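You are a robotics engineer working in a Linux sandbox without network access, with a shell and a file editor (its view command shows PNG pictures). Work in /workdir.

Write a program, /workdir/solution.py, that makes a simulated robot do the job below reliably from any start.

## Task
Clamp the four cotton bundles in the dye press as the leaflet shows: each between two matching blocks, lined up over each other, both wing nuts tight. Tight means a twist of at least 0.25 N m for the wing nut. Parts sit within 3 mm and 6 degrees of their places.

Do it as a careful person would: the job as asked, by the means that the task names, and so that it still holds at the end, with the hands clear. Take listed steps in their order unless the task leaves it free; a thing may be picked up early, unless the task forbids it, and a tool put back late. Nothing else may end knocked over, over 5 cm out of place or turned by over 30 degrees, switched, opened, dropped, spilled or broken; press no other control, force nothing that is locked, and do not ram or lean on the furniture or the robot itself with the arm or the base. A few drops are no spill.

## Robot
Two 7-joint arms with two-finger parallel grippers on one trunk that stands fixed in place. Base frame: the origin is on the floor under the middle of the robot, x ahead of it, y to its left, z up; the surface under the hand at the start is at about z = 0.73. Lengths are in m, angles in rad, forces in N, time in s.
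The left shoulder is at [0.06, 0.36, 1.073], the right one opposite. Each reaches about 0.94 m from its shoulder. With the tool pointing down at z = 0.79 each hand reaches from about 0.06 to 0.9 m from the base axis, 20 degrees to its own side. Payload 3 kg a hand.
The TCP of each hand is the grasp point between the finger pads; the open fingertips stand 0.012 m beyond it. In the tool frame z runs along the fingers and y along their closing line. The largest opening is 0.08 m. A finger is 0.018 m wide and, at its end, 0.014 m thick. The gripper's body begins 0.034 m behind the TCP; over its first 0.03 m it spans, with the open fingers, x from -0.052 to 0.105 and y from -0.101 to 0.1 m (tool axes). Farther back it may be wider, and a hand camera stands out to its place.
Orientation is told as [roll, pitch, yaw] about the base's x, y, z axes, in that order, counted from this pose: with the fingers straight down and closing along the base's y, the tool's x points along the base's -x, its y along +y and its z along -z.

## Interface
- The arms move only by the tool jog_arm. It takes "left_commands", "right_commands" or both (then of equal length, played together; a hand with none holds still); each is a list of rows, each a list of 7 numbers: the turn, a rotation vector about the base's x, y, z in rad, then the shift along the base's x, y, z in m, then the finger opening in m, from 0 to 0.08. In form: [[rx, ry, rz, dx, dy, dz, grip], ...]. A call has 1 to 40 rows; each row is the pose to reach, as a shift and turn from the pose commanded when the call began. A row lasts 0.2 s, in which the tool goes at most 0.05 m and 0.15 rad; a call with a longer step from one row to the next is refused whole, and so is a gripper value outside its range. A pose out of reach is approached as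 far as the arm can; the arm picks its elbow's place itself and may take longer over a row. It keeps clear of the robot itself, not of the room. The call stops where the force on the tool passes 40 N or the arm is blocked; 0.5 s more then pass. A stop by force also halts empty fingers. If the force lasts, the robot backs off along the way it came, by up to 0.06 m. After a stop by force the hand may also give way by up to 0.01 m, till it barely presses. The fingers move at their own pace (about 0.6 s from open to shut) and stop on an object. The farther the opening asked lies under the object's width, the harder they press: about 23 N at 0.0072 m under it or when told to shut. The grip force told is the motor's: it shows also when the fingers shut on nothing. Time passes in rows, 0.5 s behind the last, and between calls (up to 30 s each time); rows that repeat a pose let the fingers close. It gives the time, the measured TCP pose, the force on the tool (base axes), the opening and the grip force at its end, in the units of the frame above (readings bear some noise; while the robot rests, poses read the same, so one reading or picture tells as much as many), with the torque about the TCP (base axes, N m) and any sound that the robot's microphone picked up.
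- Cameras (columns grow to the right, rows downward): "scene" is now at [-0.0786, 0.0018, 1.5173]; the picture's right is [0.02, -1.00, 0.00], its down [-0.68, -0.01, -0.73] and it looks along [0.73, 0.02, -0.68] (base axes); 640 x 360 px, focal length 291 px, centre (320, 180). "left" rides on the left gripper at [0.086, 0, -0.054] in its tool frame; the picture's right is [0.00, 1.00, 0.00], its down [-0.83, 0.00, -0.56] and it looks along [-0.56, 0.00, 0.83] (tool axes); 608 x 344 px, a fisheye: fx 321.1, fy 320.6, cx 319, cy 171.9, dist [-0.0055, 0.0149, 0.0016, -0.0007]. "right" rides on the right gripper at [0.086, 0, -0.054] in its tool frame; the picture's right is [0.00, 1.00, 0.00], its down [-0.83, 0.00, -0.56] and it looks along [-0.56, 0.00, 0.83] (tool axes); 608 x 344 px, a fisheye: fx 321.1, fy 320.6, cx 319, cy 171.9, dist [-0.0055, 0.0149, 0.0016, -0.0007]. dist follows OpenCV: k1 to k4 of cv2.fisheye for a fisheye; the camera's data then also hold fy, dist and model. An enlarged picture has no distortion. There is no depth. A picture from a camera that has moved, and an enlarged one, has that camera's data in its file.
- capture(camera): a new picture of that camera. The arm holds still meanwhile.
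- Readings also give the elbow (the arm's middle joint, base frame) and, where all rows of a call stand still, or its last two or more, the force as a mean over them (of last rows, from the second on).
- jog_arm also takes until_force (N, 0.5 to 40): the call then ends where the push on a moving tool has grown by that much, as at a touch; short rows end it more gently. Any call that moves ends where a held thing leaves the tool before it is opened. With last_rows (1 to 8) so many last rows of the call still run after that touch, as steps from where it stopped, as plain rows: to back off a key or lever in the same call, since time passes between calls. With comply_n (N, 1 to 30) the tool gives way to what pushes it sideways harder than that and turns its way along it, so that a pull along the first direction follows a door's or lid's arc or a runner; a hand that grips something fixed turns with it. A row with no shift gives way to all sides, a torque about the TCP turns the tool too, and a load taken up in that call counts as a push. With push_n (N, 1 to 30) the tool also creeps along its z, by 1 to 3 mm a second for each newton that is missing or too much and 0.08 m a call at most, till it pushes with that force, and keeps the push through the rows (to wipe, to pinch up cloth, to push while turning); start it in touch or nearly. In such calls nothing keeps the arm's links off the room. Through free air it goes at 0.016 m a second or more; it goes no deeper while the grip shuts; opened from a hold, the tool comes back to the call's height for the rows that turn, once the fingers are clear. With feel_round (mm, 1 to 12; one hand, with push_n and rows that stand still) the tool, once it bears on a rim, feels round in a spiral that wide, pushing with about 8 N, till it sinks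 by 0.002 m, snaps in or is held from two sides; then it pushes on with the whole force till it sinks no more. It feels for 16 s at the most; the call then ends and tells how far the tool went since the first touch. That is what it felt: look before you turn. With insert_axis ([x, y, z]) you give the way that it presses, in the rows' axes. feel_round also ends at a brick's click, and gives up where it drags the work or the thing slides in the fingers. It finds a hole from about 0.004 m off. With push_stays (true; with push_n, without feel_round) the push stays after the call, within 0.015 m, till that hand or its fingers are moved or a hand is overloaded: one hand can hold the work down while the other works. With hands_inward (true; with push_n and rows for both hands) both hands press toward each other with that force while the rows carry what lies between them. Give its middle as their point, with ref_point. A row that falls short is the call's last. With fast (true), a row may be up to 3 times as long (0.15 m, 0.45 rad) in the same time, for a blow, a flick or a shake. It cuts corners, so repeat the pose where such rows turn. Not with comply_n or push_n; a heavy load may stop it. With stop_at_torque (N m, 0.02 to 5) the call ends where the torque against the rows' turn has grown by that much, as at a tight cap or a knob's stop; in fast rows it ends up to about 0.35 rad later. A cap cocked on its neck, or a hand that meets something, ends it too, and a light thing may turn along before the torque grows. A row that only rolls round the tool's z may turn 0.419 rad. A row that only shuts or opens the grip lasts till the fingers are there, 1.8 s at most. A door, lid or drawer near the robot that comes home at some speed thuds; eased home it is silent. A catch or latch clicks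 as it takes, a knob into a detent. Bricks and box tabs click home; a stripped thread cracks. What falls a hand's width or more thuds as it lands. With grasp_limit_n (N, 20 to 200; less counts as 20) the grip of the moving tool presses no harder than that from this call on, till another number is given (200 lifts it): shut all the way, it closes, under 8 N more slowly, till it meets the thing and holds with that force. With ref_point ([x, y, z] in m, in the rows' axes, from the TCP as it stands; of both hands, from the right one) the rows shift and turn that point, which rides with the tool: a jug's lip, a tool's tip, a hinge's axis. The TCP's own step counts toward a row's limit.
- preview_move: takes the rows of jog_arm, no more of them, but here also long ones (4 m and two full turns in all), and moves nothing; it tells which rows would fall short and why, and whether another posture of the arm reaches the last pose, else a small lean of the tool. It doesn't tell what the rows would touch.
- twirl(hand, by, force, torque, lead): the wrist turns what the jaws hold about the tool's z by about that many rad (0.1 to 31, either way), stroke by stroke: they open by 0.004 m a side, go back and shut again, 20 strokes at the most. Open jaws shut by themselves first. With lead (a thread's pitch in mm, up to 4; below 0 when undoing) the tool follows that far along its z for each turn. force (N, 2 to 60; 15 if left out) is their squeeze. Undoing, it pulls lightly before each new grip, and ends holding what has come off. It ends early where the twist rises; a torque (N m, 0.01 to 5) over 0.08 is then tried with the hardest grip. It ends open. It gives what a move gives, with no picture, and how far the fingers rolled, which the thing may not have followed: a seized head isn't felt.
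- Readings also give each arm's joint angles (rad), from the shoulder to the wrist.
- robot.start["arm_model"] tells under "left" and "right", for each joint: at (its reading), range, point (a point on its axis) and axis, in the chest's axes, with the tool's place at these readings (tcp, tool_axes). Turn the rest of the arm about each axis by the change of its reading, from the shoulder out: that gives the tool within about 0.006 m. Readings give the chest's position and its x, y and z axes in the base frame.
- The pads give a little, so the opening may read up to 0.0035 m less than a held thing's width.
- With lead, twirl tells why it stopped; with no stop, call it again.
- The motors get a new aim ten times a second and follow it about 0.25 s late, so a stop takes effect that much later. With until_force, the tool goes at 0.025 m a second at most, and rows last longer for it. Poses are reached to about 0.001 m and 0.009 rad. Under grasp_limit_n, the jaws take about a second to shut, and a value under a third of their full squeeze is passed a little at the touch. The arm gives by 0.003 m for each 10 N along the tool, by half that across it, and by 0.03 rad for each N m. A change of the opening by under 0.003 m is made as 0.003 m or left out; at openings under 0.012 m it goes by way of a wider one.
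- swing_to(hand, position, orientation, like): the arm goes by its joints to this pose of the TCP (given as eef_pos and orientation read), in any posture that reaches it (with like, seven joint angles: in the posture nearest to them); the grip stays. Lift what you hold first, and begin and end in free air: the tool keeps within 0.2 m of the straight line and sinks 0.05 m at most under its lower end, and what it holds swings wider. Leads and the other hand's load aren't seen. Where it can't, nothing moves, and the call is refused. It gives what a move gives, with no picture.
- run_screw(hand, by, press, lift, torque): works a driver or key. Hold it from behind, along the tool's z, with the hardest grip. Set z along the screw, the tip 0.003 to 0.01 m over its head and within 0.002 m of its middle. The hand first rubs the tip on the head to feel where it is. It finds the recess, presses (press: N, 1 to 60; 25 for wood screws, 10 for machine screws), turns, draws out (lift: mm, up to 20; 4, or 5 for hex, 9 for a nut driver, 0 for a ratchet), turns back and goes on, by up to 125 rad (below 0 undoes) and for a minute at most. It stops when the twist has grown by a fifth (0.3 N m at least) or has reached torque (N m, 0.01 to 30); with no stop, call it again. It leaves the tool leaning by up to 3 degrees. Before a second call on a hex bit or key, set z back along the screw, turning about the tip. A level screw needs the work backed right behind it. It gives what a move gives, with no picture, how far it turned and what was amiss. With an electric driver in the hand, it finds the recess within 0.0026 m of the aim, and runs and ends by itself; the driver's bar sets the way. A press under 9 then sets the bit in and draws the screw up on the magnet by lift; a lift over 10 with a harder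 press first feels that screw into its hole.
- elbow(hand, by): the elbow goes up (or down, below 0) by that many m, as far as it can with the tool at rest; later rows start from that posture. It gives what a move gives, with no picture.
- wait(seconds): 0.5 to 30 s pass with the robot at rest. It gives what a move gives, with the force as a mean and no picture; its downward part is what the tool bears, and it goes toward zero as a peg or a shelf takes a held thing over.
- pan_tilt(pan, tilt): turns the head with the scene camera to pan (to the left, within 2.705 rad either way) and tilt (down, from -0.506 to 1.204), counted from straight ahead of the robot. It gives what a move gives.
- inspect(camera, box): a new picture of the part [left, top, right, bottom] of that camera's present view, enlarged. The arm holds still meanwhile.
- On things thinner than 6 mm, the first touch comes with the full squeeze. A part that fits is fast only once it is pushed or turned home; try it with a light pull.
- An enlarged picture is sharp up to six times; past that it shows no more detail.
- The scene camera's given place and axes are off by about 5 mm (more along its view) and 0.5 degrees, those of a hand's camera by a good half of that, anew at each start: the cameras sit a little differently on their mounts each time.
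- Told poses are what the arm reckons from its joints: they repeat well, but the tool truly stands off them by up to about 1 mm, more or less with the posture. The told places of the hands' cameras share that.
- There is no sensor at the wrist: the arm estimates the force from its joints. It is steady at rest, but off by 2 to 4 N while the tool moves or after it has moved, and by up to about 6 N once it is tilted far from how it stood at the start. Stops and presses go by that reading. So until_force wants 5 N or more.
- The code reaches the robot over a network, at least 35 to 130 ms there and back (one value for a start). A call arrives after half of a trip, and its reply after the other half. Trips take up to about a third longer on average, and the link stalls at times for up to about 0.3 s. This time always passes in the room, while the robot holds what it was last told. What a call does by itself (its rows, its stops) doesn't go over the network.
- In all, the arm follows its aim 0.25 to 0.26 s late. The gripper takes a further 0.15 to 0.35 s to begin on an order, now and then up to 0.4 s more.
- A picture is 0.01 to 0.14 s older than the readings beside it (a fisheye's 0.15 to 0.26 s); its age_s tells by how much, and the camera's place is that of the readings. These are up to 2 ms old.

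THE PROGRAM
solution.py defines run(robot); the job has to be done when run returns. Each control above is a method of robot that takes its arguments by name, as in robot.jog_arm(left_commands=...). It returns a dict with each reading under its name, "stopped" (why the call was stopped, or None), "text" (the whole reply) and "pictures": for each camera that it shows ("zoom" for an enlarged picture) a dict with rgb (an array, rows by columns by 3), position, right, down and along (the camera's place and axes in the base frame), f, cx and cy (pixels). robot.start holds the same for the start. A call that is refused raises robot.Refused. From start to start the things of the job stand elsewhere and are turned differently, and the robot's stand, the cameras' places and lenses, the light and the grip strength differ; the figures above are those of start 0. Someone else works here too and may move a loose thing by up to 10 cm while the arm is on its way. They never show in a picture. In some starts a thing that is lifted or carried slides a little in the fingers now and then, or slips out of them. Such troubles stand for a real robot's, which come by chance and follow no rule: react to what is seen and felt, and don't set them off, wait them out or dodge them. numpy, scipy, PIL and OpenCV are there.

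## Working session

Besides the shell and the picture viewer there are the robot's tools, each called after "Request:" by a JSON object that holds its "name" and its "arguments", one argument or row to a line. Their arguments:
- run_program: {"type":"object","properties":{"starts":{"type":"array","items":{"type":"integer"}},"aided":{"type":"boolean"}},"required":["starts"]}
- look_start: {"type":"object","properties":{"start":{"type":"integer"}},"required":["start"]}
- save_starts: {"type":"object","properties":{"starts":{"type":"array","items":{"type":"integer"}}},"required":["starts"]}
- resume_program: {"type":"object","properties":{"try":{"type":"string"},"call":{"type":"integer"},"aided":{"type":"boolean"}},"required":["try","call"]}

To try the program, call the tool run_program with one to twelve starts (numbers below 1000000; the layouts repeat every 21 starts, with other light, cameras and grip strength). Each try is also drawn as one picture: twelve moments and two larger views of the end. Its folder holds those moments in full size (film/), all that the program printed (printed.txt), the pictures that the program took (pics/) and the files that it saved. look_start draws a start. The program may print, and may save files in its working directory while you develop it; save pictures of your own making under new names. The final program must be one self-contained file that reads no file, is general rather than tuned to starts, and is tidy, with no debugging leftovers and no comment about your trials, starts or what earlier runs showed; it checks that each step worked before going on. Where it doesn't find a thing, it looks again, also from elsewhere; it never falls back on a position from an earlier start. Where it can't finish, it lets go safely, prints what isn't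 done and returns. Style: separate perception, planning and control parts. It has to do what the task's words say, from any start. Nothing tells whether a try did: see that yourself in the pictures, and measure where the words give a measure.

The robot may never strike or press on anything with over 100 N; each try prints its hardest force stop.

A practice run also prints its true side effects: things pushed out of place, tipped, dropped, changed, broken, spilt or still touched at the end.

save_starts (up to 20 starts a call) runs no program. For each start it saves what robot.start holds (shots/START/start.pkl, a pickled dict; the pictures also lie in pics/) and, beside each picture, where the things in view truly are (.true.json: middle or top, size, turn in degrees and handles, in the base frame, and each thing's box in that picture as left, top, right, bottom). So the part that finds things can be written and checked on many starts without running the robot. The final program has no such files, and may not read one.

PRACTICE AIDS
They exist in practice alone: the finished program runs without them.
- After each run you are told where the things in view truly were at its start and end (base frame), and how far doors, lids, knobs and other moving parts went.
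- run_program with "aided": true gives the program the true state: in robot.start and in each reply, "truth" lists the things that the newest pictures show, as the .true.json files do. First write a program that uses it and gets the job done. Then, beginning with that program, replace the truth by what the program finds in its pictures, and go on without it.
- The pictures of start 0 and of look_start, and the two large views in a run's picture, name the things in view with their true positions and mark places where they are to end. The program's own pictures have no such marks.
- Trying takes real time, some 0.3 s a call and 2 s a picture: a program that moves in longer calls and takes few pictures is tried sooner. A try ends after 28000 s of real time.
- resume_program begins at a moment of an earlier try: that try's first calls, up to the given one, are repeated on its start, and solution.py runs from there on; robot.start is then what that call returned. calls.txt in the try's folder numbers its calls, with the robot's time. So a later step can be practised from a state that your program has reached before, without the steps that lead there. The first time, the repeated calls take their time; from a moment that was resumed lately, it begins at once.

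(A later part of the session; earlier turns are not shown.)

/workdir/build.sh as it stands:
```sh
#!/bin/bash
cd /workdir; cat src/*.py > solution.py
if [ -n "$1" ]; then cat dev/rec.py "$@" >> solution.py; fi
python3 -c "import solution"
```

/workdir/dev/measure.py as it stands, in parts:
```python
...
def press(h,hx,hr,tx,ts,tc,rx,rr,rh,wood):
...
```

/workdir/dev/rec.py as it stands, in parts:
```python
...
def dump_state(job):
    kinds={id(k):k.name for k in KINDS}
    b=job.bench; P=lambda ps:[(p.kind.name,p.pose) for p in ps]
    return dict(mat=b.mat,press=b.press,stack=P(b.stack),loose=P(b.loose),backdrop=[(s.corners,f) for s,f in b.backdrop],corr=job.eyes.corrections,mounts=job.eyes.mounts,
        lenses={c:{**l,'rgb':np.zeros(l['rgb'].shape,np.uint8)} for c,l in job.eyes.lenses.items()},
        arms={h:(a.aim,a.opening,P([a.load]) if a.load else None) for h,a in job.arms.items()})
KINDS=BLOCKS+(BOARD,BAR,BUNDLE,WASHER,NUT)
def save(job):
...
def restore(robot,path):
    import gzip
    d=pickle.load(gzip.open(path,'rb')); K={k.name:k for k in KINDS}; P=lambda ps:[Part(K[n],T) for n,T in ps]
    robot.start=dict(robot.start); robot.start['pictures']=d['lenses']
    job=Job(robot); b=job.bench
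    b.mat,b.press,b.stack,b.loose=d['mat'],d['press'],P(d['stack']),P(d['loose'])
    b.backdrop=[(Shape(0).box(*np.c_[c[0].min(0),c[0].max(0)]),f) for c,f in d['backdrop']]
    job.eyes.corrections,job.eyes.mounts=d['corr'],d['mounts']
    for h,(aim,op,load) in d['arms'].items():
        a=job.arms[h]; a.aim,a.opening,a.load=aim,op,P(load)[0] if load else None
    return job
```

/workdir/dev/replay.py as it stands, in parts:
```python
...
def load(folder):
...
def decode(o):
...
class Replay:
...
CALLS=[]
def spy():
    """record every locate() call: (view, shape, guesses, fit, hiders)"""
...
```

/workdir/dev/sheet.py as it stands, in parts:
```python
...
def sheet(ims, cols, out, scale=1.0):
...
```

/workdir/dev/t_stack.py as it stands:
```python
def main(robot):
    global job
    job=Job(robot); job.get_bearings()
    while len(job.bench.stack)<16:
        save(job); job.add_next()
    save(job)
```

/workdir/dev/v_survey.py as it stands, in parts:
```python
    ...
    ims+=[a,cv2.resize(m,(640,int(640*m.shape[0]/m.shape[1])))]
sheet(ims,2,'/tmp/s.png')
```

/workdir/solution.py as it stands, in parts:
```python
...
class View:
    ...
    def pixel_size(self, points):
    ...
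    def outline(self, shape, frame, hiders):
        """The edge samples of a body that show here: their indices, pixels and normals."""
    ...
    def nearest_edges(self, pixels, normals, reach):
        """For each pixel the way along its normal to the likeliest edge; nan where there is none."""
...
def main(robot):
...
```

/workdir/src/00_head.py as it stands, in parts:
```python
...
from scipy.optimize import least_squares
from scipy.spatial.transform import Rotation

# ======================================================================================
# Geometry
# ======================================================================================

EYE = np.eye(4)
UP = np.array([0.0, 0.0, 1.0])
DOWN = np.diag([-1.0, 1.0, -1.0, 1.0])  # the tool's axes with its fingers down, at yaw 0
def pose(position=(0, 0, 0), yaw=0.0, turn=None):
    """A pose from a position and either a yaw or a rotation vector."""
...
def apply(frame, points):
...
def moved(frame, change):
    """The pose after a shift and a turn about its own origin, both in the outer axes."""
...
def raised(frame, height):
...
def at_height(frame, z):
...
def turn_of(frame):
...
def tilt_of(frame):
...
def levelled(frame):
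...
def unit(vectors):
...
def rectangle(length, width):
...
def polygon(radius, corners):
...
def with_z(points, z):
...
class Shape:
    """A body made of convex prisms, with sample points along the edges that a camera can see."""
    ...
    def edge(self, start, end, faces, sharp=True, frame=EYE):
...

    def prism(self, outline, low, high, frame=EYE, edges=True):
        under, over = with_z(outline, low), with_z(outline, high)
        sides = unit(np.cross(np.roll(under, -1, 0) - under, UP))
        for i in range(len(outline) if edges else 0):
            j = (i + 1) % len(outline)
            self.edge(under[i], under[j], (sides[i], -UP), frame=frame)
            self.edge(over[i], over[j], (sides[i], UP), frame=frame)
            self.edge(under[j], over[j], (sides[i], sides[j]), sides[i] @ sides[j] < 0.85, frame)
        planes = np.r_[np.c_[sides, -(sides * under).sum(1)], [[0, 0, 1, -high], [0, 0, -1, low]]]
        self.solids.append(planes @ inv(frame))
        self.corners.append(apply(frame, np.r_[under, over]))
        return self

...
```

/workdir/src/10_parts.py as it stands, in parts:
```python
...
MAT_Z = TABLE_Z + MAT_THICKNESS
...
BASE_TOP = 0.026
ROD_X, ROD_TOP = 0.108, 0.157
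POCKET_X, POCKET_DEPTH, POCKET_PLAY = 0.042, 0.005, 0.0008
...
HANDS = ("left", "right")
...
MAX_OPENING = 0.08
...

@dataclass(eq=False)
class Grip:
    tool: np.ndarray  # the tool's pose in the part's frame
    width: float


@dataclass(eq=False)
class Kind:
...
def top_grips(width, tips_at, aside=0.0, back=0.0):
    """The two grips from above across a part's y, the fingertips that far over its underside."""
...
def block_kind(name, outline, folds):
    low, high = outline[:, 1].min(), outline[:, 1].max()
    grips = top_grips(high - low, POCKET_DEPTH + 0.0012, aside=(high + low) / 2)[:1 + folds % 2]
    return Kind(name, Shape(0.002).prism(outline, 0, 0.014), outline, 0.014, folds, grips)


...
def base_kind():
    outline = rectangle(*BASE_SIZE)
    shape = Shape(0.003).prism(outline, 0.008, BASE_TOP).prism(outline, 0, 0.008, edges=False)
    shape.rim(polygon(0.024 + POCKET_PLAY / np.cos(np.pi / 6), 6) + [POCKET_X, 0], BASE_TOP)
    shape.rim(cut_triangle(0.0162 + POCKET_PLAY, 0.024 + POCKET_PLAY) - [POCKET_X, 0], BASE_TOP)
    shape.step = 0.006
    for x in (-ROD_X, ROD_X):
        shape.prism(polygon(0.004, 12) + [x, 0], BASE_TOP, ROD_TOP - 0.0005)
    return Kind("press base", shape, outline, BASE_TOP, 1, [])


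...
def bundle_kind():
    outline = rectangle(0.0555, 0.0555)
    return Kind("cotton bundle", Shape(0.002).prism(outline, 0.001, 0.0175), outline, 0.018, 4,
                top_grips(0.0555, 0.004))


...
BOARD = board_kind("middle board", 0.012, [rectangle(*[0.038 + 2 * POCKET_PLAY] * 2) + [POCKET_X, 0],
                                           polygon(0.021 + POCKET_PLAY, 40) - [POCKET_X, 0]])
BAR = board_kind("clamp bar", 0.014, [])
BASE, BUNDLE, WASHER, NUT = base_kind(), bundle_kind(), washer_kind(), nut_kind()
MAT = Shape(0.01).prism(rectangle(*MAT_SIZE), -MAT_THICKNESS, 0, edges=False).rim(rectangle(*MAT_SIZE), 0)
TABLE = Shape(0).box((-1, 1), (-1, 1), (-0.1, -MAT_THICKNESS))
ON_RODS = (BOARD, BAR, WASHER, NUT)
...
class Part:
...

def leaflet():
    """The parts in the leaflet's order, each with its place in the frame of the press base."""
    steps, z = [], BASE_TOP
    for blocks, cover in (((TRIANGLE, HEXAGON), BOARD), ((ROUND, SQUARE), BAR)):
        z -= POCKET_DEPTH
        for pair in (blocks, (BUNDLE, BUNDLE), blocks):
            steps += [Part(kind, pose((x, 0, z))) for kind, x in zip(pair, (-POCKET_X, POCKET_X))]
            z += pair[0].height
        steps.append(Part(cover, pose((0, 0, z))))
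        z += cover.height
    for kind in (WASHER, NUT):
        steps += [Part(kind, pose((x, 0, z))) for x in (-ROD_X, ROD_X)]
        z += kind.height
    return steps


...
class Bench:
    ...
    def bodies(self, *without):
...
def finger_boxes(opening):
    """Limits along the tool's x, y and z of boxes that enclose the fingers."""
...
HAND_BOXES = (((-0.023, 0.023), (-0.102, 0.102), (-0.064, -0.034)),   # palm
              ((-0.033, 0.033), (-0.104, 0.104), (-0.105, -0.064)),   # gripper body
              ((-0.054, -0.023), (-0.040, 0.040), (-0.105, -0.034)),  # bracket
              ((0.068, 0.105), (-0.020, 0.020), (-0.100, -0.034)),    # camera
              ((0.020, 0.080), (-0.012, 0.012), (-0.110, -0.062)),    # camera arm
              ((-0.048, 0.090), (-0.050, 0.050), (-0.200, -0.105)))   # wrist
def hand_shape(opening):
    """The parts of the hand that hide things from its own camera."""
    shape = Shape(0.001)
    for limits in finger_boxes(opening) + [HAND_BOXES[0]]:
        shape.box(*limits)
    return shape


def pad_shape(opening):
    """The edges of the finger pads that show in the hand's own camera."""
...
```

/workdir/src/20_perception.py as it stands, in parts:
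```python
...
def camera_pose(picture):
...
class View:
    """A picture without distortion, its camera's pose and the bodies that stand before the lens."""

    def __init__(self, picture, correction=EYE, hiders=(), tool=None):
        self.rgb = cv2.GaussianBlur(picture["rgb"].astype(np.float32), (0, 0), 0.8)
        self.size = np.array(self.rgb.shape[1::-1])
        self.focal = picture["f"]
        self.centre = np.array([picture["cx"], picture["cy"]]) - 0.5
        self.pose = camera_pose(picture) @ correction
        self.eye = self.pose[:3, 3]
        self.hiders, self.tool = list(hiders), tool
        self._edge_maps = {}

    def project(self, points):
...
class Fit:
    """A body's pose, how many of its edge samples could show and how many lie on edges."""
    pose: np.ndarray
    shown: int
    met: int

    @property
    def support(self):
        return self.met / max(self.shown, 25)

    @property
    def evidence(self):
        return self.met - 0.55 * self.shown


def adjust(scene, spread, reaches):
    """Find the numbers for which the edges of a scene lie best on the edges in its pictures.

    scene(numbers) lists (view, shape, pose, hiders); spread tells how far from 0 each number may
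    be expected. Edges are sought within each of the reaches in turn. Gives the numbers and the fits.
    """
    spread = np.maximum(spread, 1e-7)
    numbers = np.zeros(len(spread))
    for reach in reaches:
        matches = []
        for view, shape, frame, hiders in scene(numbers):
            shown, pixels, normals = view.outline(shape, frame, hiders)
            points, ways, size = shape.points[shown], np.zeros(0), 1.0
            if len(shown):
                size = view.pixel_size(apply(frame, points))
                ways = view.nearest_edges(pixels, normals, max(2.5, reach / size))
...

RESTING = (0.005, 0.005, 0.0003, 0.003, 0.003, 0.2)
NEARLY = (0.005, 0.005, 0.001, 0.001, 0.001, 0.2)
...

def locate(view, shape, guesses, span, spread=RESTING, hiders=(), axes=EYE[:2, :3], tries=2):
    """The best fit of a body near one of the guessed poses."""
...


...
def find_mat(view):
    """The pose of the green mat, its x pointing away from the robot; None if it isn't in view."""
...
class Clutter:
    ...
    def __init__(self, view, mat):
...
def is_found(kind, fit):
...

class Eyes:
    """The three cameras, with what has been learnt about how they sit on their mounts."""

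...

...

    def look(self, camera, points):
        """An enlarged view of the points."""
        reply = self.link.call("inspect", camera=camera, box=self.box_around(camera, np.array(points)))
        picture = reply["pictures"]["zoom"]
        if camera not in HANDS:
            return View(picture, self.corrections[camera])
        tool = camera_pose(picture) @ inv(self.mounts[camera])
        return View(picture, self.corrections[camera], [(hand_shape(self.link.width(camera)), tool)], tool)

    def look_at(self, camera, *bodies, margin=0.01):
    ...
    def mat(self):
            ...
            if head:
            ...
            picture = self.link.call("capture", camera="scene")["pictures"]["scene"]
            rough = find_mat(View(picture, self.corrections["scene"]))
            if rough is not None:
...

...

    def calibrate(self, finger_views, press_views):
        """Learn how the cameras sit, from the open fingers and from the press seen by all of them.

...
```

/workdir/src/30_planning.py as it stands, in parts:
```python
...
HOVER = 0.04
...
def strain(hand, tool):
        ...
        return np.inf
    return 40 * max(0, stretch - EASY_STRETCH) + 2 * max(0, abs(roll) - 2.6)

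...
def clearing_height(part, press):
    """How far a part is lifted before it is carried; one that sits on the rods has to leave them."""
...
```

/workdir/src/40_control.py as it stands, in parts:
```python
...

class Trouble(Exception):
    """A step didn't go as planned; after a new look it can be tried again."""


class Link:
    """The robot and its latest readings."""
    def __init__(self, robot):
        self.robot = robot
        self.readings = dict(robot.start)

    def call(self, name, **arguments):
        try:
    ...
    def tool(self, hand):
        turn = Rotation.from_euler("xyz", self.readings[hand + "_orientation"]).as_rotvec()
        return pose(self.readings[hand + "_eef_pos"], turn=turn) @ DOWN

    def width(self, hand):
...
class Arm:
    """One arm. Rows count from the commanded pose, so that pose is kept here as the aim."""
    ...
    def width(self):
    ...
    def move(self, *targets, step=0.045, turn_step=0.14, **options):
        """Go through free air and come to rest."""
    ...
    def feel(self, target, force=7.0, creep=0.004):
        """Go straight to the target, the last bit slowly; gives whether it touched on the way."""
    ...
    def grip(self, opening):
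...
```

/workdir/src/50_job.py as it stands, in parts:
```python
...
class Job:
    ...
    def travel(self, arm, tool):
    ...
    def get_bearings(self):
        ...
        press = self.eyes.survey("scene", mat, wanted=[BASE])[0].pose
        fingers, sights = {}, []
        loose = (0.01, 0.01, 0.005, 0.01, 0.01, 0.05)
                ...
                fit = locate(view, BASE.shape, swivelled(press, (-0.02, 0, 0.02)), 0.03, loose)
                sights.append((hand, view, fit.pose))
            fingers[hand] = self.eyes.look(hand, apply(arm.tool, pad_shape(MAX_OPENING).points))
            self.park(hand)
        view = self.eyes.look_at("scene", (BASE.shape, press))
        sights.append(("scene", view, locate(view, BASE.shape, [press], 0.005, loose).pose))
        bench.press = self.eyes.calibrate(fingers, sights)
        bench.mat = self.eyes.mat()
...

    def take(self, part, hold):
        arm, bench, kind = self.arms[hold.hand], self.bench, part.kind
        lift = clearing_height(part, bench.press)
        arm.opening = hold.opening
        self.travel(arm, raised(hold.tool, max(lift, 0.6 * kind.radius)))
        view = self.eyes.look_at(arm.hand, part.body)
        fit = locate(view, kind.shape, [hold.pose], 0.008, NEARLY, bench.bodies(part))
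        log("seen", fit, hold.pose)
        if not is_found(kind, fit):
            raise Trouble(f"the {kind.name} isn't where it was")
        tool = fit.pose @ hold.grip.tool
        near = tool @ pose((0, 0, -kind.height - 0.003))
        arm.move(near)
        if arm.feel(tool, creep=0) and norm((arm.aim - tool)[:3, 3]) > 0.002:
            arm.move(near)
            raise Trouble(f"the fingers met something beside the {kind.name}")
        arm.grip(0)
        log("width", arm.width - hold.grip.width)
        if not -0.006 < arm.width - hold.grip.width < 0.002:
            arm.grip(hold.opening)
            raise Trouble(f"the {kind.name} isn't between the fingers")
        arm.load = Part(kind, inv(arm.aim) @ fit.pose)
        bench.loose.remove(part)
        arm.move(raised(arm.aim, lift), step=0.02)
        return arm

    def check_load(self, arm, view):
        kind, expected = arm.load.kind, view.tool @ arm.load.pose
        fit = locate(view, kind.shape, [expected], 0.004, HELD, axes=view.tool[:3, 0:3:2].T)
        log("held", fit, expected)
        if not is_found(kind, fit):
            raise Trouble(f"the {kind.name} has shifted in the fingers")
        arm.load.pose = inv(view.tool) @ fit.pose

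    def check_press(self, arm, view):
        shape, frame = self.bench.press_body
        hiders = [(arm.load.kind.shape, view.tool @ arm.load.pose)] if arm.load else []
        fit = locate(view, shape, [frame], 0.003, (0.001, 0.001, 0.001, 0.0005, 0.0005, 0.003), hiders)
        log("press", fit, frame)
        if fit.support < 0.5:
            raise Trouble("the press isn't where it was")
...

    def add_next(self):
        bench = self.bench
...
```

```bash
cd /workdir && python3 - <<'E'
import sys; sys.path.insert(0,'/workdir/dev')
from replay import *
st,log=load('runs/011_start8')
print(len(log),[(i+1,l[0][:3],[k[0] for k in l[1]]) for i,l in enumerate(log)][33:68])
E
sed -n 34,52p runs/011_start8/calls.txt | tr '\n' ';'
```

```text
154 [(34, 'ins', ['c', 'b']), (35, 'jog', ['r']), (36, 'ins', ['c', 'b']), (37, 'jog', ['r']), (38, 'jog', ['r', 'u']), (39, 'jog', ['r']), (40, 'jog', ['r']), (41, 'jog', ['r']), (42, 'jog', ['r']), (43, 'ins', ['c', 'b']), (44, 'jog', ['r']), (45, 'ins', ['c', 'b']), (46, 'jog', ['r']), (47, 'jog', ['r', 'u']), (48, 'jog', ['r']), (49, 'jog', ['r']), (50, 'ins', ['c', 'b']), (51, 'jog', ['r']), (52, 'jog', ['l']), (53, 'ins', ['c', 'b']), (54, 'jog', ['l']), (55, 'jog', ['l', 'u']), (56, 'jog', ['l']), (57, 'jog', ['l']), (58, 'jog', ['l']), (59, 'jog', ['l']), (60, 'ins', ['c', 'b']), (61, 'jog', ['l']), (62, 'ins', ['c', 'b']), (63, 'jog', ['l']), (64, 'jog', ['l', 'u']), (65, 'jog', ['l']), (66, 'jog', ['l']), (67, 'ins', ['c', 'b']), (68, 'jog', ['l'])]
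34 33.5 s inspect;35 39.5 s jog_arm;36 39.5 s inspect;37 40.6 s jog_arm;38 41.9 s jog_arm;39 43.5 s jog_arm;40 44.9 s jog_arm;41 48.4 s jog_arm;42 49.3 s jog_arm;43 49.4 s inspect;44 50.4 s jog_arm;45 50.4 s inspect;46 51.5 s jog_arm;47 54.6 s jog_arm;48 55.6 s jog_arm;49 56.9 s jog_arm;50 57.0 s inspect;51 61.6 s jog_arm;52 65.5 s jog_arm;
```

```bash
cd /workdir && cat > /tmp/d.py <<'E'
import sys; sys.path.insert(0,'/workdir/dev')
from replay import *
st,log=load('runs/011_start8')
for pick,put,dz in ((39,47,21),(56,64,21),(73,81,35),(90,98,35),(106,114,54),(123,131,54),(141,151,68)):
    h=list(log[pick-1][1])[0].split('_')[0]
    a,b=log[pick-1][2],log[put-1][2]
    print(h,a[h+'_eef_pos'][2],b[h+'_eef_pos'][2],log[put][2][h+'_eef_pos'][2],round((b[h+'_eef_pos'][2]-a[h+'_eef_pos'][2])*1000-dz,1), b[h+'_contact_force'],log[put][2][h+'_contact_force'],b['stopped'][:17], len(log[put-1][1][h+'_commands']))
print(log[46][2]['stopped'])
for n,name in ((43,'triangle'),(45,'triangle'),(60,'hexagon'),(62,'hexagon'),(77,'cotton'),(94,'cotton'),(110,'triangle'),(127,'hexagon'),(145,'middle')):
    h=log[n-1][1]['camera']
    o=log[n-1][2]; p=np.array(o[h+'_eef_pos']); t=min((t for t in o['truth'] if name in t['name']),key=lambda t:np.linalg.norm(t['centre']-p))
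    print(n,name,np.round((t['centre']-p)*1000,1),t['tilt'],t['foot_top_z'])
E
python3 /tmp/d.py
```

```text
right 0.7556 0.7775 0.7776 0.9 [0.9, 1.9, 1.0] [-0.1, 0.2, 0.2] stopped in row 13 13
left 0.7558 0.7806 0.7805 3.8 [-0.1, -0.3, 0.7] [-0.1, -0.4, 0.8] stopped in row 13 13
right 0.7555 0.791 0.791 0.5 [1.8, 1.2, 0.8] [2.1, 2.0, -0.4] stopped in row 12 13
right 0.7559 0.7913 0.7913 0.4 [1.1, 0.0, -0.9] [0.8, -0.3, -1.4] stopped in row 12 13
right 0.7563 0.8108 0.8095 0.5 [0.2, 1.0, 0.9] [0.5, 0.2, -0.6] stopped in row 13 13
left 0.7563 0.811 0.8107 0.7 [-0.4, -0.3, 1.8] [0.4, 0.0, -0.9] stopped in row 12 13
left 0.7524 0.821 0.8209 0.6 [-0.1, 1.1, 0.1] [-0.4, 1.3, -0.9] stopped in row 28 29
stopped in row 13 (right hand): the force on the tool changed by as much as was asked; the commanded pose now lies on the row's line, as far along as the tool gotTraceback (most recent call last):
  File "/tmp/d.py", line 11, in <module>
    o=log[n-1][2]; p=np.array(o[h+'_eef_pos']); t=min((t for t in o['truth'] if name in t['name']),key=lambda t:np.linalg.norm(t['centre']-p))
                              ~^^^^^^^^^^^^^^
KeyError: 'right_eef_pos'
```

```bash
cd /workdir && python3 - <<'E'
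p='src/20_perception.py'; s=open(p).read()
a=s.index('    def calibrate(')
s=s[:a]+'''    def calibrate(self, sights):
        """Learn how the cameras sit and how far the arms are off, from the pads and the press.

        Each sight is (camera, view, shape, pose as that view shows it). Gives the press's pose.
        """
        first = at_height(levelled(sights[0][3]), MAT_Z)
        spreads = {"press": (0.02, 0.02, 0, 0, 0, 0.1), "scene": (0.007,) * 3 + (0.009,) * 3}
        for hand in HANDS:
            spreads[hand], spreads[hand + " arm"] = (0.003,) * 3 + (0.005,) * 3, (0.0008,) * 3 + (0,) * 3
        spreads.update({view: (0.0003,) * 3 + (0.001,) * 3 for _, view, shape, _ in sights if shape is BASE.shape})
        spread = np.concatenate(list(spreads.values()))

        def scene(numbers):
            changes, listed = dict(zip(spreads, numbers.reshape(-1, 6))), []
            for camera, view, shape, _ in sights:
                true = view.tool
                if shape is BASE.shape:
                    true = moved(first, changes["press"] + changes[view] - changes.get(camera + " arm", 0))
                listed.append((view, shape, view.pose @ inv(view.pose @ moved(EYE, changes[camera])) @ true, ()))
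            return listed

        def mismatch(numbers):
            pixels = [view.project(apply(seeming, shape.points[::9])) - view.project(apply(sight[3], shape.points[::9]))
                      for (view, shape, seeming, _), sight in zip(scene(numbers * spread), sights)]
            return np.r_[np.concatenate(pixels).ravel() / 2, numbers]

        start = least_squares(mismatch, np.zeros(len(spread)), max_nfev=8).x * spread
        numbers, fits = adjust(scene, spread, (0.001, 0.0008, 0.0006), start)
        if min(fit.support for fit in fits) < 0.55:
            raise Trouble("the cameras don't agree on where the press is")
        changes = dict(zip(spreads, numbers.reshape(-1, 6)))
        for camera in self.corrections:
            self.corrections[camera] = self.corrections[camera] @ moved(EYE, changes[camera])
        for hand in HANDS:
            self.link.offsets[hand] += changes[hand + " arm"][:3]
        self.debug = changes
        return moved(first, changes["press"])


'''
s=s.replace("def adjust(scene, spread, reaches):","def adjust(scene, spread, reaches, start=0.0):")
s=s.replace("    numbers = np.zeros(len(spread))\n    for reach","    numbers = np.zeros(len(spread)) + start\n    for reach")
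s=s.replace("def __init__(self, picture, correction=EYE, hiders=(), tool=None):","def __init__(self, picture, frame, hiders=(), tool=None):")
s=s.replace("        self.pose = camera_pose(picture) @ correction\n        self.eye = self.pose[:3, 3]\n","        self.pose, self.eye = frame, frame[:3, 3]\n")
s=s.replace('''        picture = reply["pictures"]["zoom"]
        if camera not in HANDS:
            return View(picture, self.corrections[camera])
        tool = camera_pose(picture) @ inv(self.mounts[camera])
        return View(picture, self.corrections[camera], [(hand_shape(self.link.width(camera)), tool)], tool)
''','''        return self.view(camera, reply["pictures"]["zoom"])
''')
s=s.replace('''    def look(self, camera, points):''','''    def view(self, camera, picture):
        if camera not in HANDS:
            return View(picture, camera_pose(picture) @ self.corrections[camera])
        frame = pose(self.link.offsets[camera]) @ camera_pose(picture)
        tool = frame @ inv(self.mounts[camera])
        return View(picture, frame @ self.corrections[camera], [(hand_shape(self.link.width(camera)), tool)], tool)

    def look(self, camera, points):''')
s=s.replace('find_mat(View(picture, self.corrections["scene"]))','find_mat(self.view("scene", picture))')
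open(p,'w').write(s)

p='src/40_control.py'; s=open(p).read()
s=s.replace('''class Trouble(Exception):
    """A step didn't go as planned; after a new look it can be tried again."""


''','')
s=s.replace("        self.readings = dict(robot.start)\n","        self.readings = dict(robot.start)\n        self.offsets = {hand: np.zeros(3) for hand in HANDS}  # from the told to the true tool position\n")
s=s.replace('pose(self.readings[hand + "_eef_pos"], turn=turn)','pose(self.readings[hand + "_eef_pos"] + self.offsets[hand], turn=turn)')
s=s.replace('''    @property
    def tool(self):
''','''    @property
    def aim(self):
        return pose(self.link.offsets[self.hand]) @ self._commanded

    @aim.setter
    def aim(self, frame):
        self._commanded = pose(-self.link.offsets[self.hand]) @ frame

    @property
    def tool(self):
''')
open(p,'w').write(s)
p='src/00_head.py'; s=open(p).read()
s=s.replace('''import Rotation

''','''import Rotation


class Trouble(Exception):
    """A step didn't go as planned; after a new look it can be tried again."""


''',1)
open(p,'w').write(s)
p='src/50_job.py'; s=open(p).read()
s=s.replace("fingers, sights = {}, []","sights = []").replace("sights.append((hand, view, fit.pose))","sights.append((hand, view, BASE.shape, fit.pose))")
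s=s.replace('''            fingers[hand] = self.eyes.look(hand, apply(arm.tool, pad_shape(MAX_OPENING).points))
''','''            pads = pad_shape(arm.width)
            view = self.eyes.look(hand, apply(arm.tool, pads.points))
            view.hiders = []
            guesses = [pose(depth * unit(view.tool[:3, 3] - view.eye)) @ view.tool for depth in np.arange(-4, 5) * 0.0015]
            sights.append((hand, view, pads, locate(view, pads, guesses, 0.008, (0.004,) * 6, axes=view.pose[:3, :2].T).pose))
''')
s=s.replace('("scene", view, locate','("scene", view, BASE.shape, locate').replace("calibrate(fingers, sights)","calibrate(sights)")
open(p,'w').write(s)
p='dev/rec.py'; s=open(p).read()
s=s.replace("corr=job.eyes.corrections,","offs=job.link.offsets,corr=job.eyes.corrections,").replace("    job.eyes.corrections,job.eyes.mounts=d['corr'],d['mounts']\n","    job.eyes.corrections,job.eyes.mounts,job.link.offsets=d['corr'],d['mounts'],d['offs']\n")
open(p,'w').write(s)
E
./build.sh dev/t_stack.py; cat > /tmp/e.py <<'E'
import sys; sys.path.insert(0,'/workdir/dev')
from replay import *
np.set_printoptions(precision=1,suppress=True,linewidth=200)
for d in sys.argv[1:]:
    R=Replay(d,stop=19); job=S.Job(R)
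    try: job.get_bearings()
    except End: pass
    c=job.eyes.debug; t=R.start['truth'][0]
    print(d,'press err',(job.bench.press[:2,3]-t['centre'][:2])*1000,'arms',c['left arm'][:3]*1000,c['right arm'][:3]*1000,'cams',c['left']*1000,c['right']*1000)
    print('    ',*[v*1000 for k,v in c.items() if not isinstance(k,str)][:4])
E
python3 /tmp/e.py runs/010_start{4,5,0,2} runs/011_start8
```

```text
Traceback (most recent call last):
  File "/tmp/e.py", line 6, in <module>
    try: job.get_bearings()
         ~~~~~~~~~~~~~~~~^^
  File "/workdir/solution.py", line 1180, in get_bearings
    arm.move(lookout(hand, middle, bearing(hand, middle) - SIDE[hand] * (turn - 0.4), 0.30))
    ~~~~~~~~^^^^^^^^^^^^^^^^^^^^^^^^^^^^^^^^^^^^^^^^^^^^^^^^^^^^^^^^^^^^^^^^^^^^^^^^^^^^^^^^
  File "/workdir/solution.py", line 1125, in move
    raise Trouble(stopped)
solution.Trouble: the arm fell short of its aim
```

```bash
cd /workdir && cat >> dev/replay.py <<'E'
def lenient():
    """replay with changed code: the aim follows the recorded tool pose"""
    of=S.Arm.follow
    def follow(s,poses,**k):
        r=of(s,poses,**k); s.aim=s.tool
        return None if r and 'fell short of its aim' in r else r
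    S.Arm.follow=follow
E
sed -i 's/^np.set_print/lenient(); np.set_print/' /tmp/e.py; python3 /tmp/e.py runs/010_start{4,5,0,2} runs/011_start8
```

```text
runs/010_start4 press err [-1.   0.4] arms [-0.7 -0.3  0.9] [0.7 0.4 0.7] cams [ 0.8 -0.6  2.5  0.3 -0.8  3.1] [-2.5  0.6  0.2  2.2 -2.6  8.3]
     [-0.  -0.   0.2  0.2 -0.4 -0.7] [ 0.1  0.1 -0.3  0.1 -0.1  0.5] [-0.1 -0.2 -0.4  0.3  0.2 -0.8] [-0.   0.2  0.3 -0.1  0.3  1.1]
runs/010_start5 press err [-0.1  0.3] arms [0.8 0.4 1.4] [-0.8 -0.4  0.4] cams [-2.5 -1.1  4.3 -1.   2.4 -2.7] [ 1.2 -1.   2.   5.1 -4.  -2.1]
     [-0.1  0.1 -0.2  0.1  0.2 -0.7] [-0.  -0.2  0.   0.2  0.7  0.6] [-0.2  0.3 -0.2  0.3 -0.4 -0.2] [ 0.3 -0.2  0.1  0.9 -0.1  0.3]
runs/010_start0 press err [-0.   0.4] arms [-0.1 -0.1  1.2] [ 0.1  0.1 -0. ] cams [ 0.7  1.8  0.7  0.1  0.  -1.7] [-0.   2.4  2.1 -0.2 -7.4 -0.1]
     [ 0.1 -0.2 -0.1  0.   0.2  1. ] [-0.1  0.2 -0.1 -0.4 -0.4 -0.6] [-0.   0.1  0.   0.6 -0.1  0.5] [ 0.  -0.1 -0.   0.1  0.4 -0.9]
runs/010_start2 press err [-0.8  0.3] arms [0.  0.4 1.6] [ 0.  -0.4 -0.1] cams [-1.7  1.   1.4  0.1 -3.2 -3.6] [ 1.5  2.3 -6.5  9.1  4.1 -4. ]
     [ 0.1 -0.1 -0.1  0.3  0.3 -0.9] [-0.1  0.1 -0.1 -0.5  0.6  1.8] [-0.2  0.  -0.1  1.5  0.2 -0.9] [0.2 0.  0.1 0.9 0.1 0. ]
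runs/011_start8 press err [0.4 0.1] arms [-0.1  0.1 -0.4] [ 0.1 -0.1  0.5] cams [ 2.4 -2.5  1.  -0.6 -5.9 -0.8] [ 0.6  0.6  1.7 -2.6 -4.   0.2]
     [ 0.3  0.1  0.5 -1.  -0.4  0.6] [-0.3 -0.2 -0.4  0.  -0.3 -0.9] [ 0.1 -0.2 -0.1  0.4 -0.5 -0.4] [-0.1  0.3  0.1 -0.2 -0.5  0.6]
```

```bash
cd /workdir && cat > dev/resid.py <<'E'
import sys; sys.path.insert(0,'/workdir/dev')
from replay import *
from solution import *
from scipy.optimize import least_squares
def fit_model(view,shape,frame,hiders,deform,nd,free):
    """deform(points,params)->points ; returns params, pose change"""
    shown,px,n=view.outline(shape,frame,hiders); P=shape.points[shown]
    w=view.nearest_edges(px,n,max(2.5,0.0008/view.pixel_size(apply(frame,P)))); k=~np.isnan(w); P,t,n=P[k],px[k]+w[k,None]*n[k],n[k]
    free=np.array(free,float)
    def res(x): return np.r_[((view.project(apply(moved(frame,x[nd:]*free*1e-3),deform(P,x[:nd]*1e-3)))-t)*n).sum(1),x*0.01]
    r=least_squares(res,np.zeros(nd+6),loss='cauchy',f_scale=0.7)
    return r.x[:nd],r.x[nd:]*free,np.median(np.abs(r.fun))
E
cat > /tmp/f.py <<'E'
import sys; sys.path.insert(0,'/workdir/dev')
from resid import *
lenient(); spy(); np.set_printoptions(precision=2,suppress=True,linewidth=200)
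def deform(P,p):
    P=P.copy(); out=(np.abs(P[:,0])>0.1299)|(np.abs(P[:,1])>0.0449); rod=P[:,2]>0.0261; pk=~out&~rod&(np.abs(P[:,0])<0.08)
    Q=P.copy()
    Q[:,0]-=p[0]*np.sign(P[:,0])*(np.abs(P[:,0])>0.1299); Q[:,1]-=p[0]*np.sign(P[:,1])*(np.abs(P[:,1])>0.0449)
    Q[:,2]-=p[1]*(out&(P[:,2]>0.0259)); Q[:,2]+=p[2]*(out&(P[:,2]<0.0081))
    for m,x,q in ((pk,0.042,p[3]),(rod,0.108,p[4])):
        Q[m,:2]+=q*unit(P[m,:2]-np.c_[x*np.sign(P[m,0]),0*P[m,0]])
    Q[:,2]+=p[5]*(P[:,2]>0.1564)
    return Q
allp=[]
for d in sys.argv[1:]:
    CALLS.clear(); R=Replay(d,stop=19); job=S.Job(R)
    try: job.get_bearings()
    except End: pass
    for v,sh,g,f,h in CALLS:
        if sh is BASE.shape and v.tool is not None:
            p,x,m=fit_model(v,sh,f.pose,h,deform,6,[1]*6); allp.append(np.r_[p,x[:3],m])
print('inset, top drop, bottom rise, pocket growth, rod growth, tip rise, dx dy dz, med')
print(np.mean(allp,0),np.std(allp,0))
E
python3 /tmp/f.py runs/010_start{4,5,0,2} runs/011_start8
cat > /tmp/g.py <<'E'
import sys; sys.path.insert(0,'/workdir/dev')
from resid import *
lenient(); spy(); np.set_printoptions(precision=2,suppress=True,linewidth=200)
S.save=lambda j:None; S.log=lambda *a:None
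R=Replay('runs/011_start8'); marks={}
ol=S.locate
def loc(*a,**k):
    f=ol(*a,**k); marks.setdefault(R.n,[]).append(CALLS[-1]); return f
S.locate=loc
try: S.main(R)
except BaseException as e: print('END',repr(e),R.n)
st,log=load('runs/011_start8')
ims=[]
for n,box in ((112,(300,150,500,350)),(129,(170,150,370,350)),(79,(100,180,300,380)),(87,(80,120,280,320)),(45,(200,100,400,300)),(136,(220,400,420,600))):
    im=decode(log[n-1][2])['pictures']['zoom']['rgb'][box[1]:box[3],box[0]:box[2],::-1]
    ims.append(cv2.resize(np.clip(im*1.5,0,255).astype(np.uint8),None,fx=2,fy=2,interpolation=cv2.INTER_CUBIC))
sheet(ims,3,'/tmp/s.png')
E
python3 /tmp/g.py
```

```text
inset, top drop, bottom rise, pocket growth, rod growth, tip rise, dx dy dz, med
[ 0.01  0.25  1.43 -0.03 -0.14 -0.5  -0.13  0.02  0.41  0.1 ] [0.07 0.12 2.45 0.05 0.05 0.27 0.15 0.15 0.26 0.03]
box differs at 25 [371, 160, 463, 213] [377, 178, 470, 231]
box differs at 26 [377, 178, 470, 231] [350, 178, 443, 231]
END AttributeError("'NoneType' object has no attribute 'part'") 154
```

View /tmp/s.png

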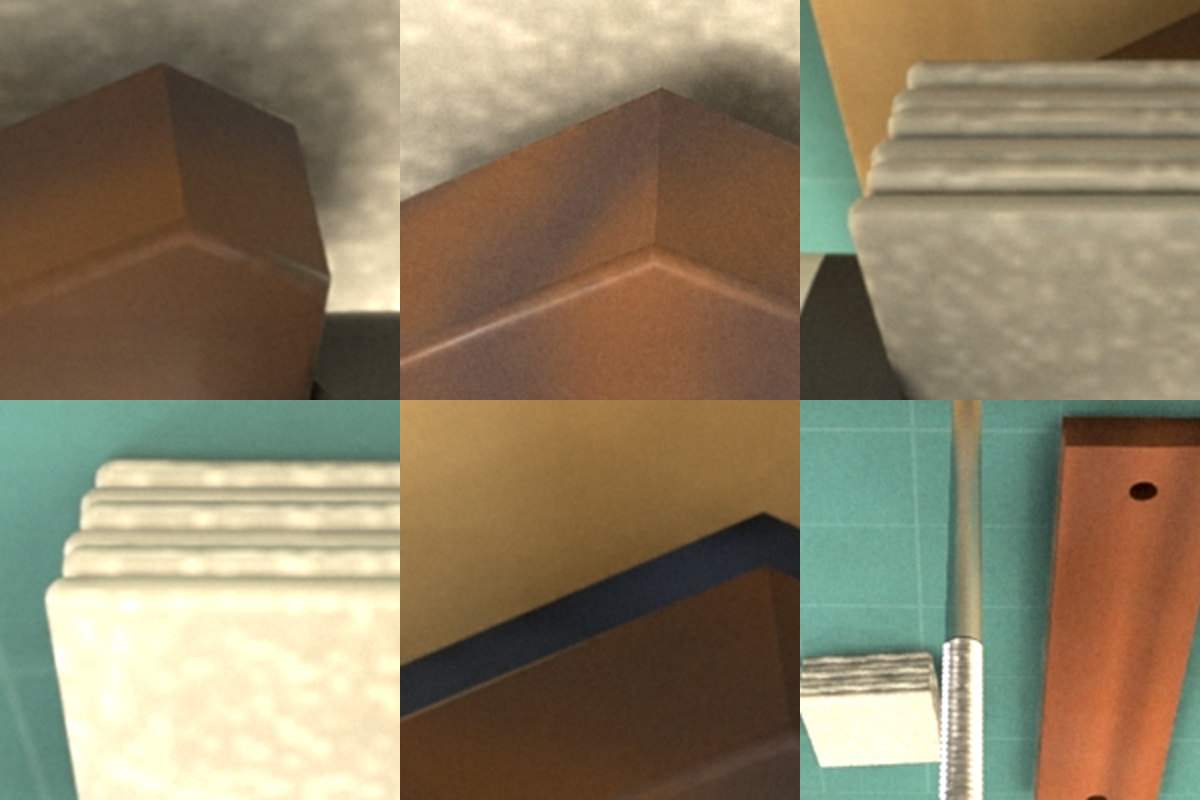

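```bash
cd /workdir && python3 - <<'E'
p='src/00_head.py'; s=open(p).read()
a=s.index('    def prism('); b=s.index('        planes = np.r_[np.c_[sides')
s=s[:a]+'''    def prism(self, outline, low, high, frame=EYE, edges=True, rounding=0.0):
        """Rounded edges show only against the background, and that much farther in."""
        under, over = with_z(outline, low), with_z(outline, high)
        sides = unit(np.cross(np.roll(under, -1, 0) - under, UP))
        before = np.roll(sides, 1, 0)
        inward = -(sides + before) / (1 + (sides * before).sum(1, keepdims=True))
        foot, top = under + rounding * (inward + UP), over + rounding * (inward - UP)
        for i in range(len(outline) if edges else 0):
            j = (i + 1) % len(outline)
            self.edge(foot[i], foot[j], (sides[i], -UP), not rounding, frame)
            self.edge(top[i], top[j], (sides[i], UP), not rounding, frame)
            self.edge(foot[j], top[j], (sides[i], sides[j]), not rounding and sides[i] @ sides[j] < 0.85, frame)
'''+s[b:]
open(p,'w').write(s)
p='src/10_parts.py'; s=open(p).read()
s=s.replace("prism(outline, 0, 0.014), outline","prism(outline, 0, 0.014, rounding=0.0002), outline")
s=s.replace("prism(outline, 0.008, BASE_TOP).prism","prism(outline, 0.008, BASE_TOP - 0.0002).prism")
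s=s.replace("shape.prism(polygon(0.004, 12) + [x, 0], BASE_TOP, ROD_TOP - 0.0005)","shape.prism(polygon(0.0039, 12) + [x, 0], BASE_TOP, ROD_TOP - 0.001)")
s=s.replace('''    outline = rectangle(0.0555, 0.0555)
    return Kind("cotton bundle", Shape(0.002).prism(outline, 0.001, 0.0175), outline, 0.018, 4,
                top_grips(0.0555, 0.004))''','''    outline = rectangle(0.056, 0.056)
    shape = Shape(0.002).prism(outline, 0, 0.019, rounding=0.0005)
    return Kind("cotton bundle", shape, outline, 0.019, 4, top_grips(0.056, 0.004)[:1])''')
open(p,'w').write(s)
E
./build.sh dev/t_stack.py; python3 /tmp/e.py runs/010_start{4,5,0,2} runs/011_start8 | grep arms | cut -c1-90
cat > /tmp/g.py <<'E'
import sys; sys.path.insert(0,'/workdir/dev')
from resid import *
lenient(); spy(); np.set_printoptions(precision=2,suppress=True,linewidth=200)
S.save=lambda j:None; S.log=lambda *a:None; S.CLEARANCE=0.001
R=Replay('runs/011_start8'); marks={}
ol=S.locate
def loc(*a,**k):
    f=ol(*a,**k); marks.setdefault(R.n,[]).append(CALLS[-1]); return f
S.locate=loc
try: S.main(R)
except BaseException as e: print('END',repr(e),R.n)
for n,z in ((36,0),(53,0),(103,0),(120,0),(50,21),(67,21),(117,54),(134,54),(70,0),(87,0),(84,35),(101,35),(138,0),(154,68)):
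    v,sh,g,f,h=marks[n][0]
    free=locate(v,sh,[levelled(f.pose)],0.002,(0.01,0.01,0.01,0,0,0.1),h)
    print(n,[k.name for k in KINDS if k.shape is sh],'%.2f'%free.support,'z err %.1f'%((free.pose[2,3]-MAT_Z)*1000-z))
for n,z in ((43,.7556),(45,.7556),(60,.7558),(62,.7558),(77,.7555),(79,.7555),(94,.7559),(96,.7559),(110,.7563),(112,.7563),(127,.7563),(129,.7563),(145,.7524),(148,.7524)):
    v,sh,g,f,h=marks[n][0]; hand=R.log[n-1][1]['camera']
    free=locate(v,sh,[levelled(f.pose)],0.002,(0.01,0.01,0.01,0,0,0.1),h)
    f2=locate(v,sh,[levelled(f.pose)],0.002,(0.01,0.01,0.01,.1,.1,0.1),h)
    zz=lambda f:(f.pose[2,3]-v.tool[2,3]+z+S.job.link.offsets[hand][2]-MAT_Z)*1000
    print(n,[k.name for k in KINDS if k.shape is sh],'%.2f'%free.support,'z err %.1f'%zz(free),'with tilt %.1f'%zz(f2),np.degrees(turn_of(f2.pose@inv(free.pose))))
E
python3 /tmp/g.py | grep -v "^box"
```

```text
runs/010_start4 press err [-1.   0.3] arms [-0.7 -0.3  0.7] [0.7 0.4 0.5] cams [ 0.8 -0.7 
runs/010_start5 press err [-0.1  0.3] arms [0.8 0.4 1.1] [-0.8 -0.4  0.1] cams [-2.5 -1.1 
runs/010_start0 press err [-0.   0.4] arms [-0.1 -0.1  0.9] [ 0.1  0.1 -0.2] cams [ 0.7  1
runs/010_start2 press err [-0.8  0.2] arms [0.  0.4 1.4] [ 0.  -0.4 -0.4] cams [-1.7  1.  
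runs/011_start8 press err [0.5 0.2] arms [-0.1  0.2 -0.7] [ 0.1 -0.2  0.2] cams [ 2.4 -2.6
END AttributeError("'NoneType' object has no attribute 'part'") 67
36 ['triangle block'] 0.91 z err -0.8
53 ['hexagon block'] 0.92 z err -0.7Traceback (most recent call last):
  File "/tmp/g.py", line 13, in <module>
    v,sh,g,f,h=marks[n][0]
               ~~~~~^^^
KeyError: 103
```

```bash
cd /workdir && python3 - <<'E'
p='src/10_parts.py'; s=open(p).read()
s=s.replace("TABLE = Shape(0)","ROD_TIP = Shape(0.0007).prism(polygon(0.0039, 28), ROD_TOP - 0.012, ROD_TOP - 0.001)\nTABLE = Shape(0)")
s=s.replace('''def leaflet():''','''@dataclass(eq=False)
class Load(Part):
    """A part in the fingers. Its pose, and the pose that the camera made of it, are in the tool's frame."""
    seeming: np.ndarray = None


def leaflet():''')
s=s.replace('''    """The parts of the hand that hide things from its own camera."""
    shape = Shape(0.001)
    for limits in finger_boxes(opening) + [HAND_BOXES[0]]:''','''    """The parts of the hand that hide things from a camera."""
    shape = Shape(0.001)
    for limits in finger_boxes(opening) + list(HAND_BOXES[:3]):''')
open(p,'w').write(s)

p='src/20_perception.py'; s=open(p).read()
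a=s.index('RESTING = ('); b=s.index('def locate(')
s=s[:a]+'''RESTING = (0.005, 0.005, 0, 0, 0, 0.2)
STEADY = (0.0005, 0.0005, 0, 0, 0, 0.001)
UNSURE = (0.005, 0.005, 0.003, 0.1, 0.1, 0.2)


'''+s[b:]
s=s.replace("        self.debug = changes\n","")
s=s.replace('''class Eyes:''','''def find_again(view, part, hiders, spread=RESTING, span=0.008):
    """The pose of a part that should be about where it was."""
    fit = locate(view, part.kind.shape, [part.pose], span, spread, hiders)
    log("seen", fit, part.pose)
    if not is_found(part.kind, fit):
        raise Trouble(f"the {part.kind.name} isn't where it was expected")
    return fit.pose


def follow_load(view, load):
    """Bring a load's pose up to date; gives whether it has shifted in the fingers."""
    shape, before = load.kind.shape, view.tool @ load.seeming
    fit = locate(view, shape, [before], 0.006, UNSURE, axes=view.tool[:3, 1:3].T)
    log("held", fit, before)
    if not is_found(load.kind, fit):
        raise Trouble(f"the {load.kind.name} has slipped in the fingers")
    shown, pixels, normals = view.outline(shape, before, ())
    points = apply(fit.pose, shape.points[shown])
    if np.std(((view.project(points) - pixels) * normals).sum(1)) * view.pixel_size(points) < 0.00025:
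        return False
    load.pose, load.seeming = inv(view.tool) @ fit.pose @ inv(load.seeming) @ load.pose, inv(view.tool) @ fit.pose
    log("SLID")
    return True


def follow_press(view, landmark, bench, hiders=()):
    """The pose of the press from a body that is part of it, given in its frame."""
    shape, place = landmark
    hiders = [*hiders, *((part.kind.shape, bench.press @ part.pose) for part in bench.stack if part.kind.shape is not shape)]
    fit = locate(view, shape, [bench.press @ place], 0.003, STEADY, hiders)
    log("press", fit, bench.press @ place)
    if fit.support < 0.6:
        raise Trouble("the press isn't where it was")
    return fit.pose @ inv(place)


class Eyes:''')
open(p,'w').write(s)

p='src/50_job.py'; s=open(p).read()
a=s.index('    def take('); b=s.index('    def add_next')
s=s[:a]+'''    def take(self, part, hold):
        arm, bench, kind = self.arms[hold.hand], self.bench, part.kind
        lift = clearing_height(part, bench.press)
        arm.opening = hold.opening
        self.travel(arm, raised(hold.tool, max(lift, 0.7 * kind.radius)))
        part.pose = hold.pose
        part.pose = find_again(self.eyes.look_at(arm.hand, part.body), part, bench.bodies(part))
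        tool = part.pose @ hold.grip.tool
        near = tool @ pose((0, 0, -kind.height - 0.003))
        arm.move(near)
        if arm.feel(tool, creep=0) and norm((arm.aim - tool)[:3, 3]) > 0.002:
            arm.move(near)
            raise Trouble(f"the fingers met something beside the {kind.name}")
        arm.grip(0)
        log("width", arm.width - hold.grip.width)
        if not -0.006 < arm.width - hold.grip.width < 0.002:
            arm.grip(hold.opening)
            raise Trouble(f"the {kind.name} isn't between the fingers")
        view = self.eyes.look_at(arm.hand, part.body)
        part.pose = find_again(view, part, (), span=0.003)
        arm.load = Load(kind, inv(view.tool) @ part.pose, inv(view.tool) @ find_again(view, part, (), UNSURE, 0.001))
        bench.loose.remove(part)
        arm.move(raised(arm.aim, lift), step=0.02)
        return arm

    def mount(self, transfer):
        bench, kind = self.bench, transfer.part.kind
        place = inv(bench.press) @ transfer.put.pose
        lift = clearing_height(Part(kind, transfer.put.pose), bench.press)
        arm = self.arms[transfer.take.hand]
        landmark = next((part.body for part in bench.stack if part.kind is BOARD), (BASE.shape, EYE))
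        if kind in (BOARD, BAR):
            arm.opening = MAX_OPENING
            self.travel(arm, raised(transfer.put.tool, lift + 0.04))
            bench.press = follow_press(self.eyes.look_at(arm.hand, bench.press_body), (BASE.shape, EYE), bench)
        elif kind in ON_RODS:
            landmark = ROD_TIP, pose((place[0, 3], 0, 0))
        self.take(transfer.part, transfer.take)

        def over(height):
            return raised(bench.press @ place @ inv(arm.load.pose), height)

        self.travel(arm, over(lift))
        entry = ROD_TOP - place[2, 3] if kind in ON_RODS else POCKET_DEPTH
        for height in (lift, entry + 0.008):
            arm.move(over(height))
            view = self.eyes.look_at(arm.hand, (kind.shape, arm.aim @ arm.load.pose), (kind.shape, raised(bench.press @ place, entry - 0.01)))
            follow_load(view, arm.load)
            held = kind.shape, view.tool @ arm.load.pose
            if kind in (BOARD, BAR):
                view = self.eyes.look_at("scene", bench.press_body, held)
                hand = hand_shape(arm.width), arm.aim
                press = follow_press(view, (BASE.shape, EYE), bench, [held, hand])
                seen = inv(press) @ find_again(view, Part(kind, held[1]), [hand])
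                shift = (seen - inv(bench.press) @ held[1])[0, 3] * bench.press[:3, 0]
                log("along", norm(shift))
                arm.load.pose = pose(arm.aim[:3, :3].T @ shift) @ arm.load.pose
            else:
                bench.press = follow_press(view, landmark, bench, [held])
            if kind in ON_RODS:
                break
        arm.move(over(entry + 0.003))
        if kind is NUT:
            return
        touched = arm.feel(over(-0.004), creep=0.012)
        log("touch", touched, (arm.aim - over(0))[2, 3], arm.force)
        arm.grip(transfer.put.opening)
        part, arm.load = Part(kind, bench.press @ place), None
        arm.move(raised(arm.aim, max(HOVER, 0.7 * kind.radius)), step=0.02)
        view = self.eyes.look_at(arm.hand, part.body, margin=0.03)
        find_again(view, part, [bench.press_body], UNSURE)
        bench.stack.append(Part(kind, place))

'''+s[b:]
open(p,'w').write(s)
p='src/30_planning.py'; s=open(p).read()
s=s.replace("+ 2 * max(0, abs(roll) - 2.6)","+ max(0, abs(roll) - 2.7)")
open(p,'w').write(s)
E
cat > dev/t_stack.py <<'E'
def main(robot):
    global job
    job=Job(robot); job.get_bearings()
    while len(job.bench.stack)<16:
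        save(job); job.add_next()
    save(job)
    for p in job.bench.loose: print(p.kind.name,p.middle,tilt_of(p.pose))
E
./build.sh dev/t_stack.py
```

```text
(no output)
```

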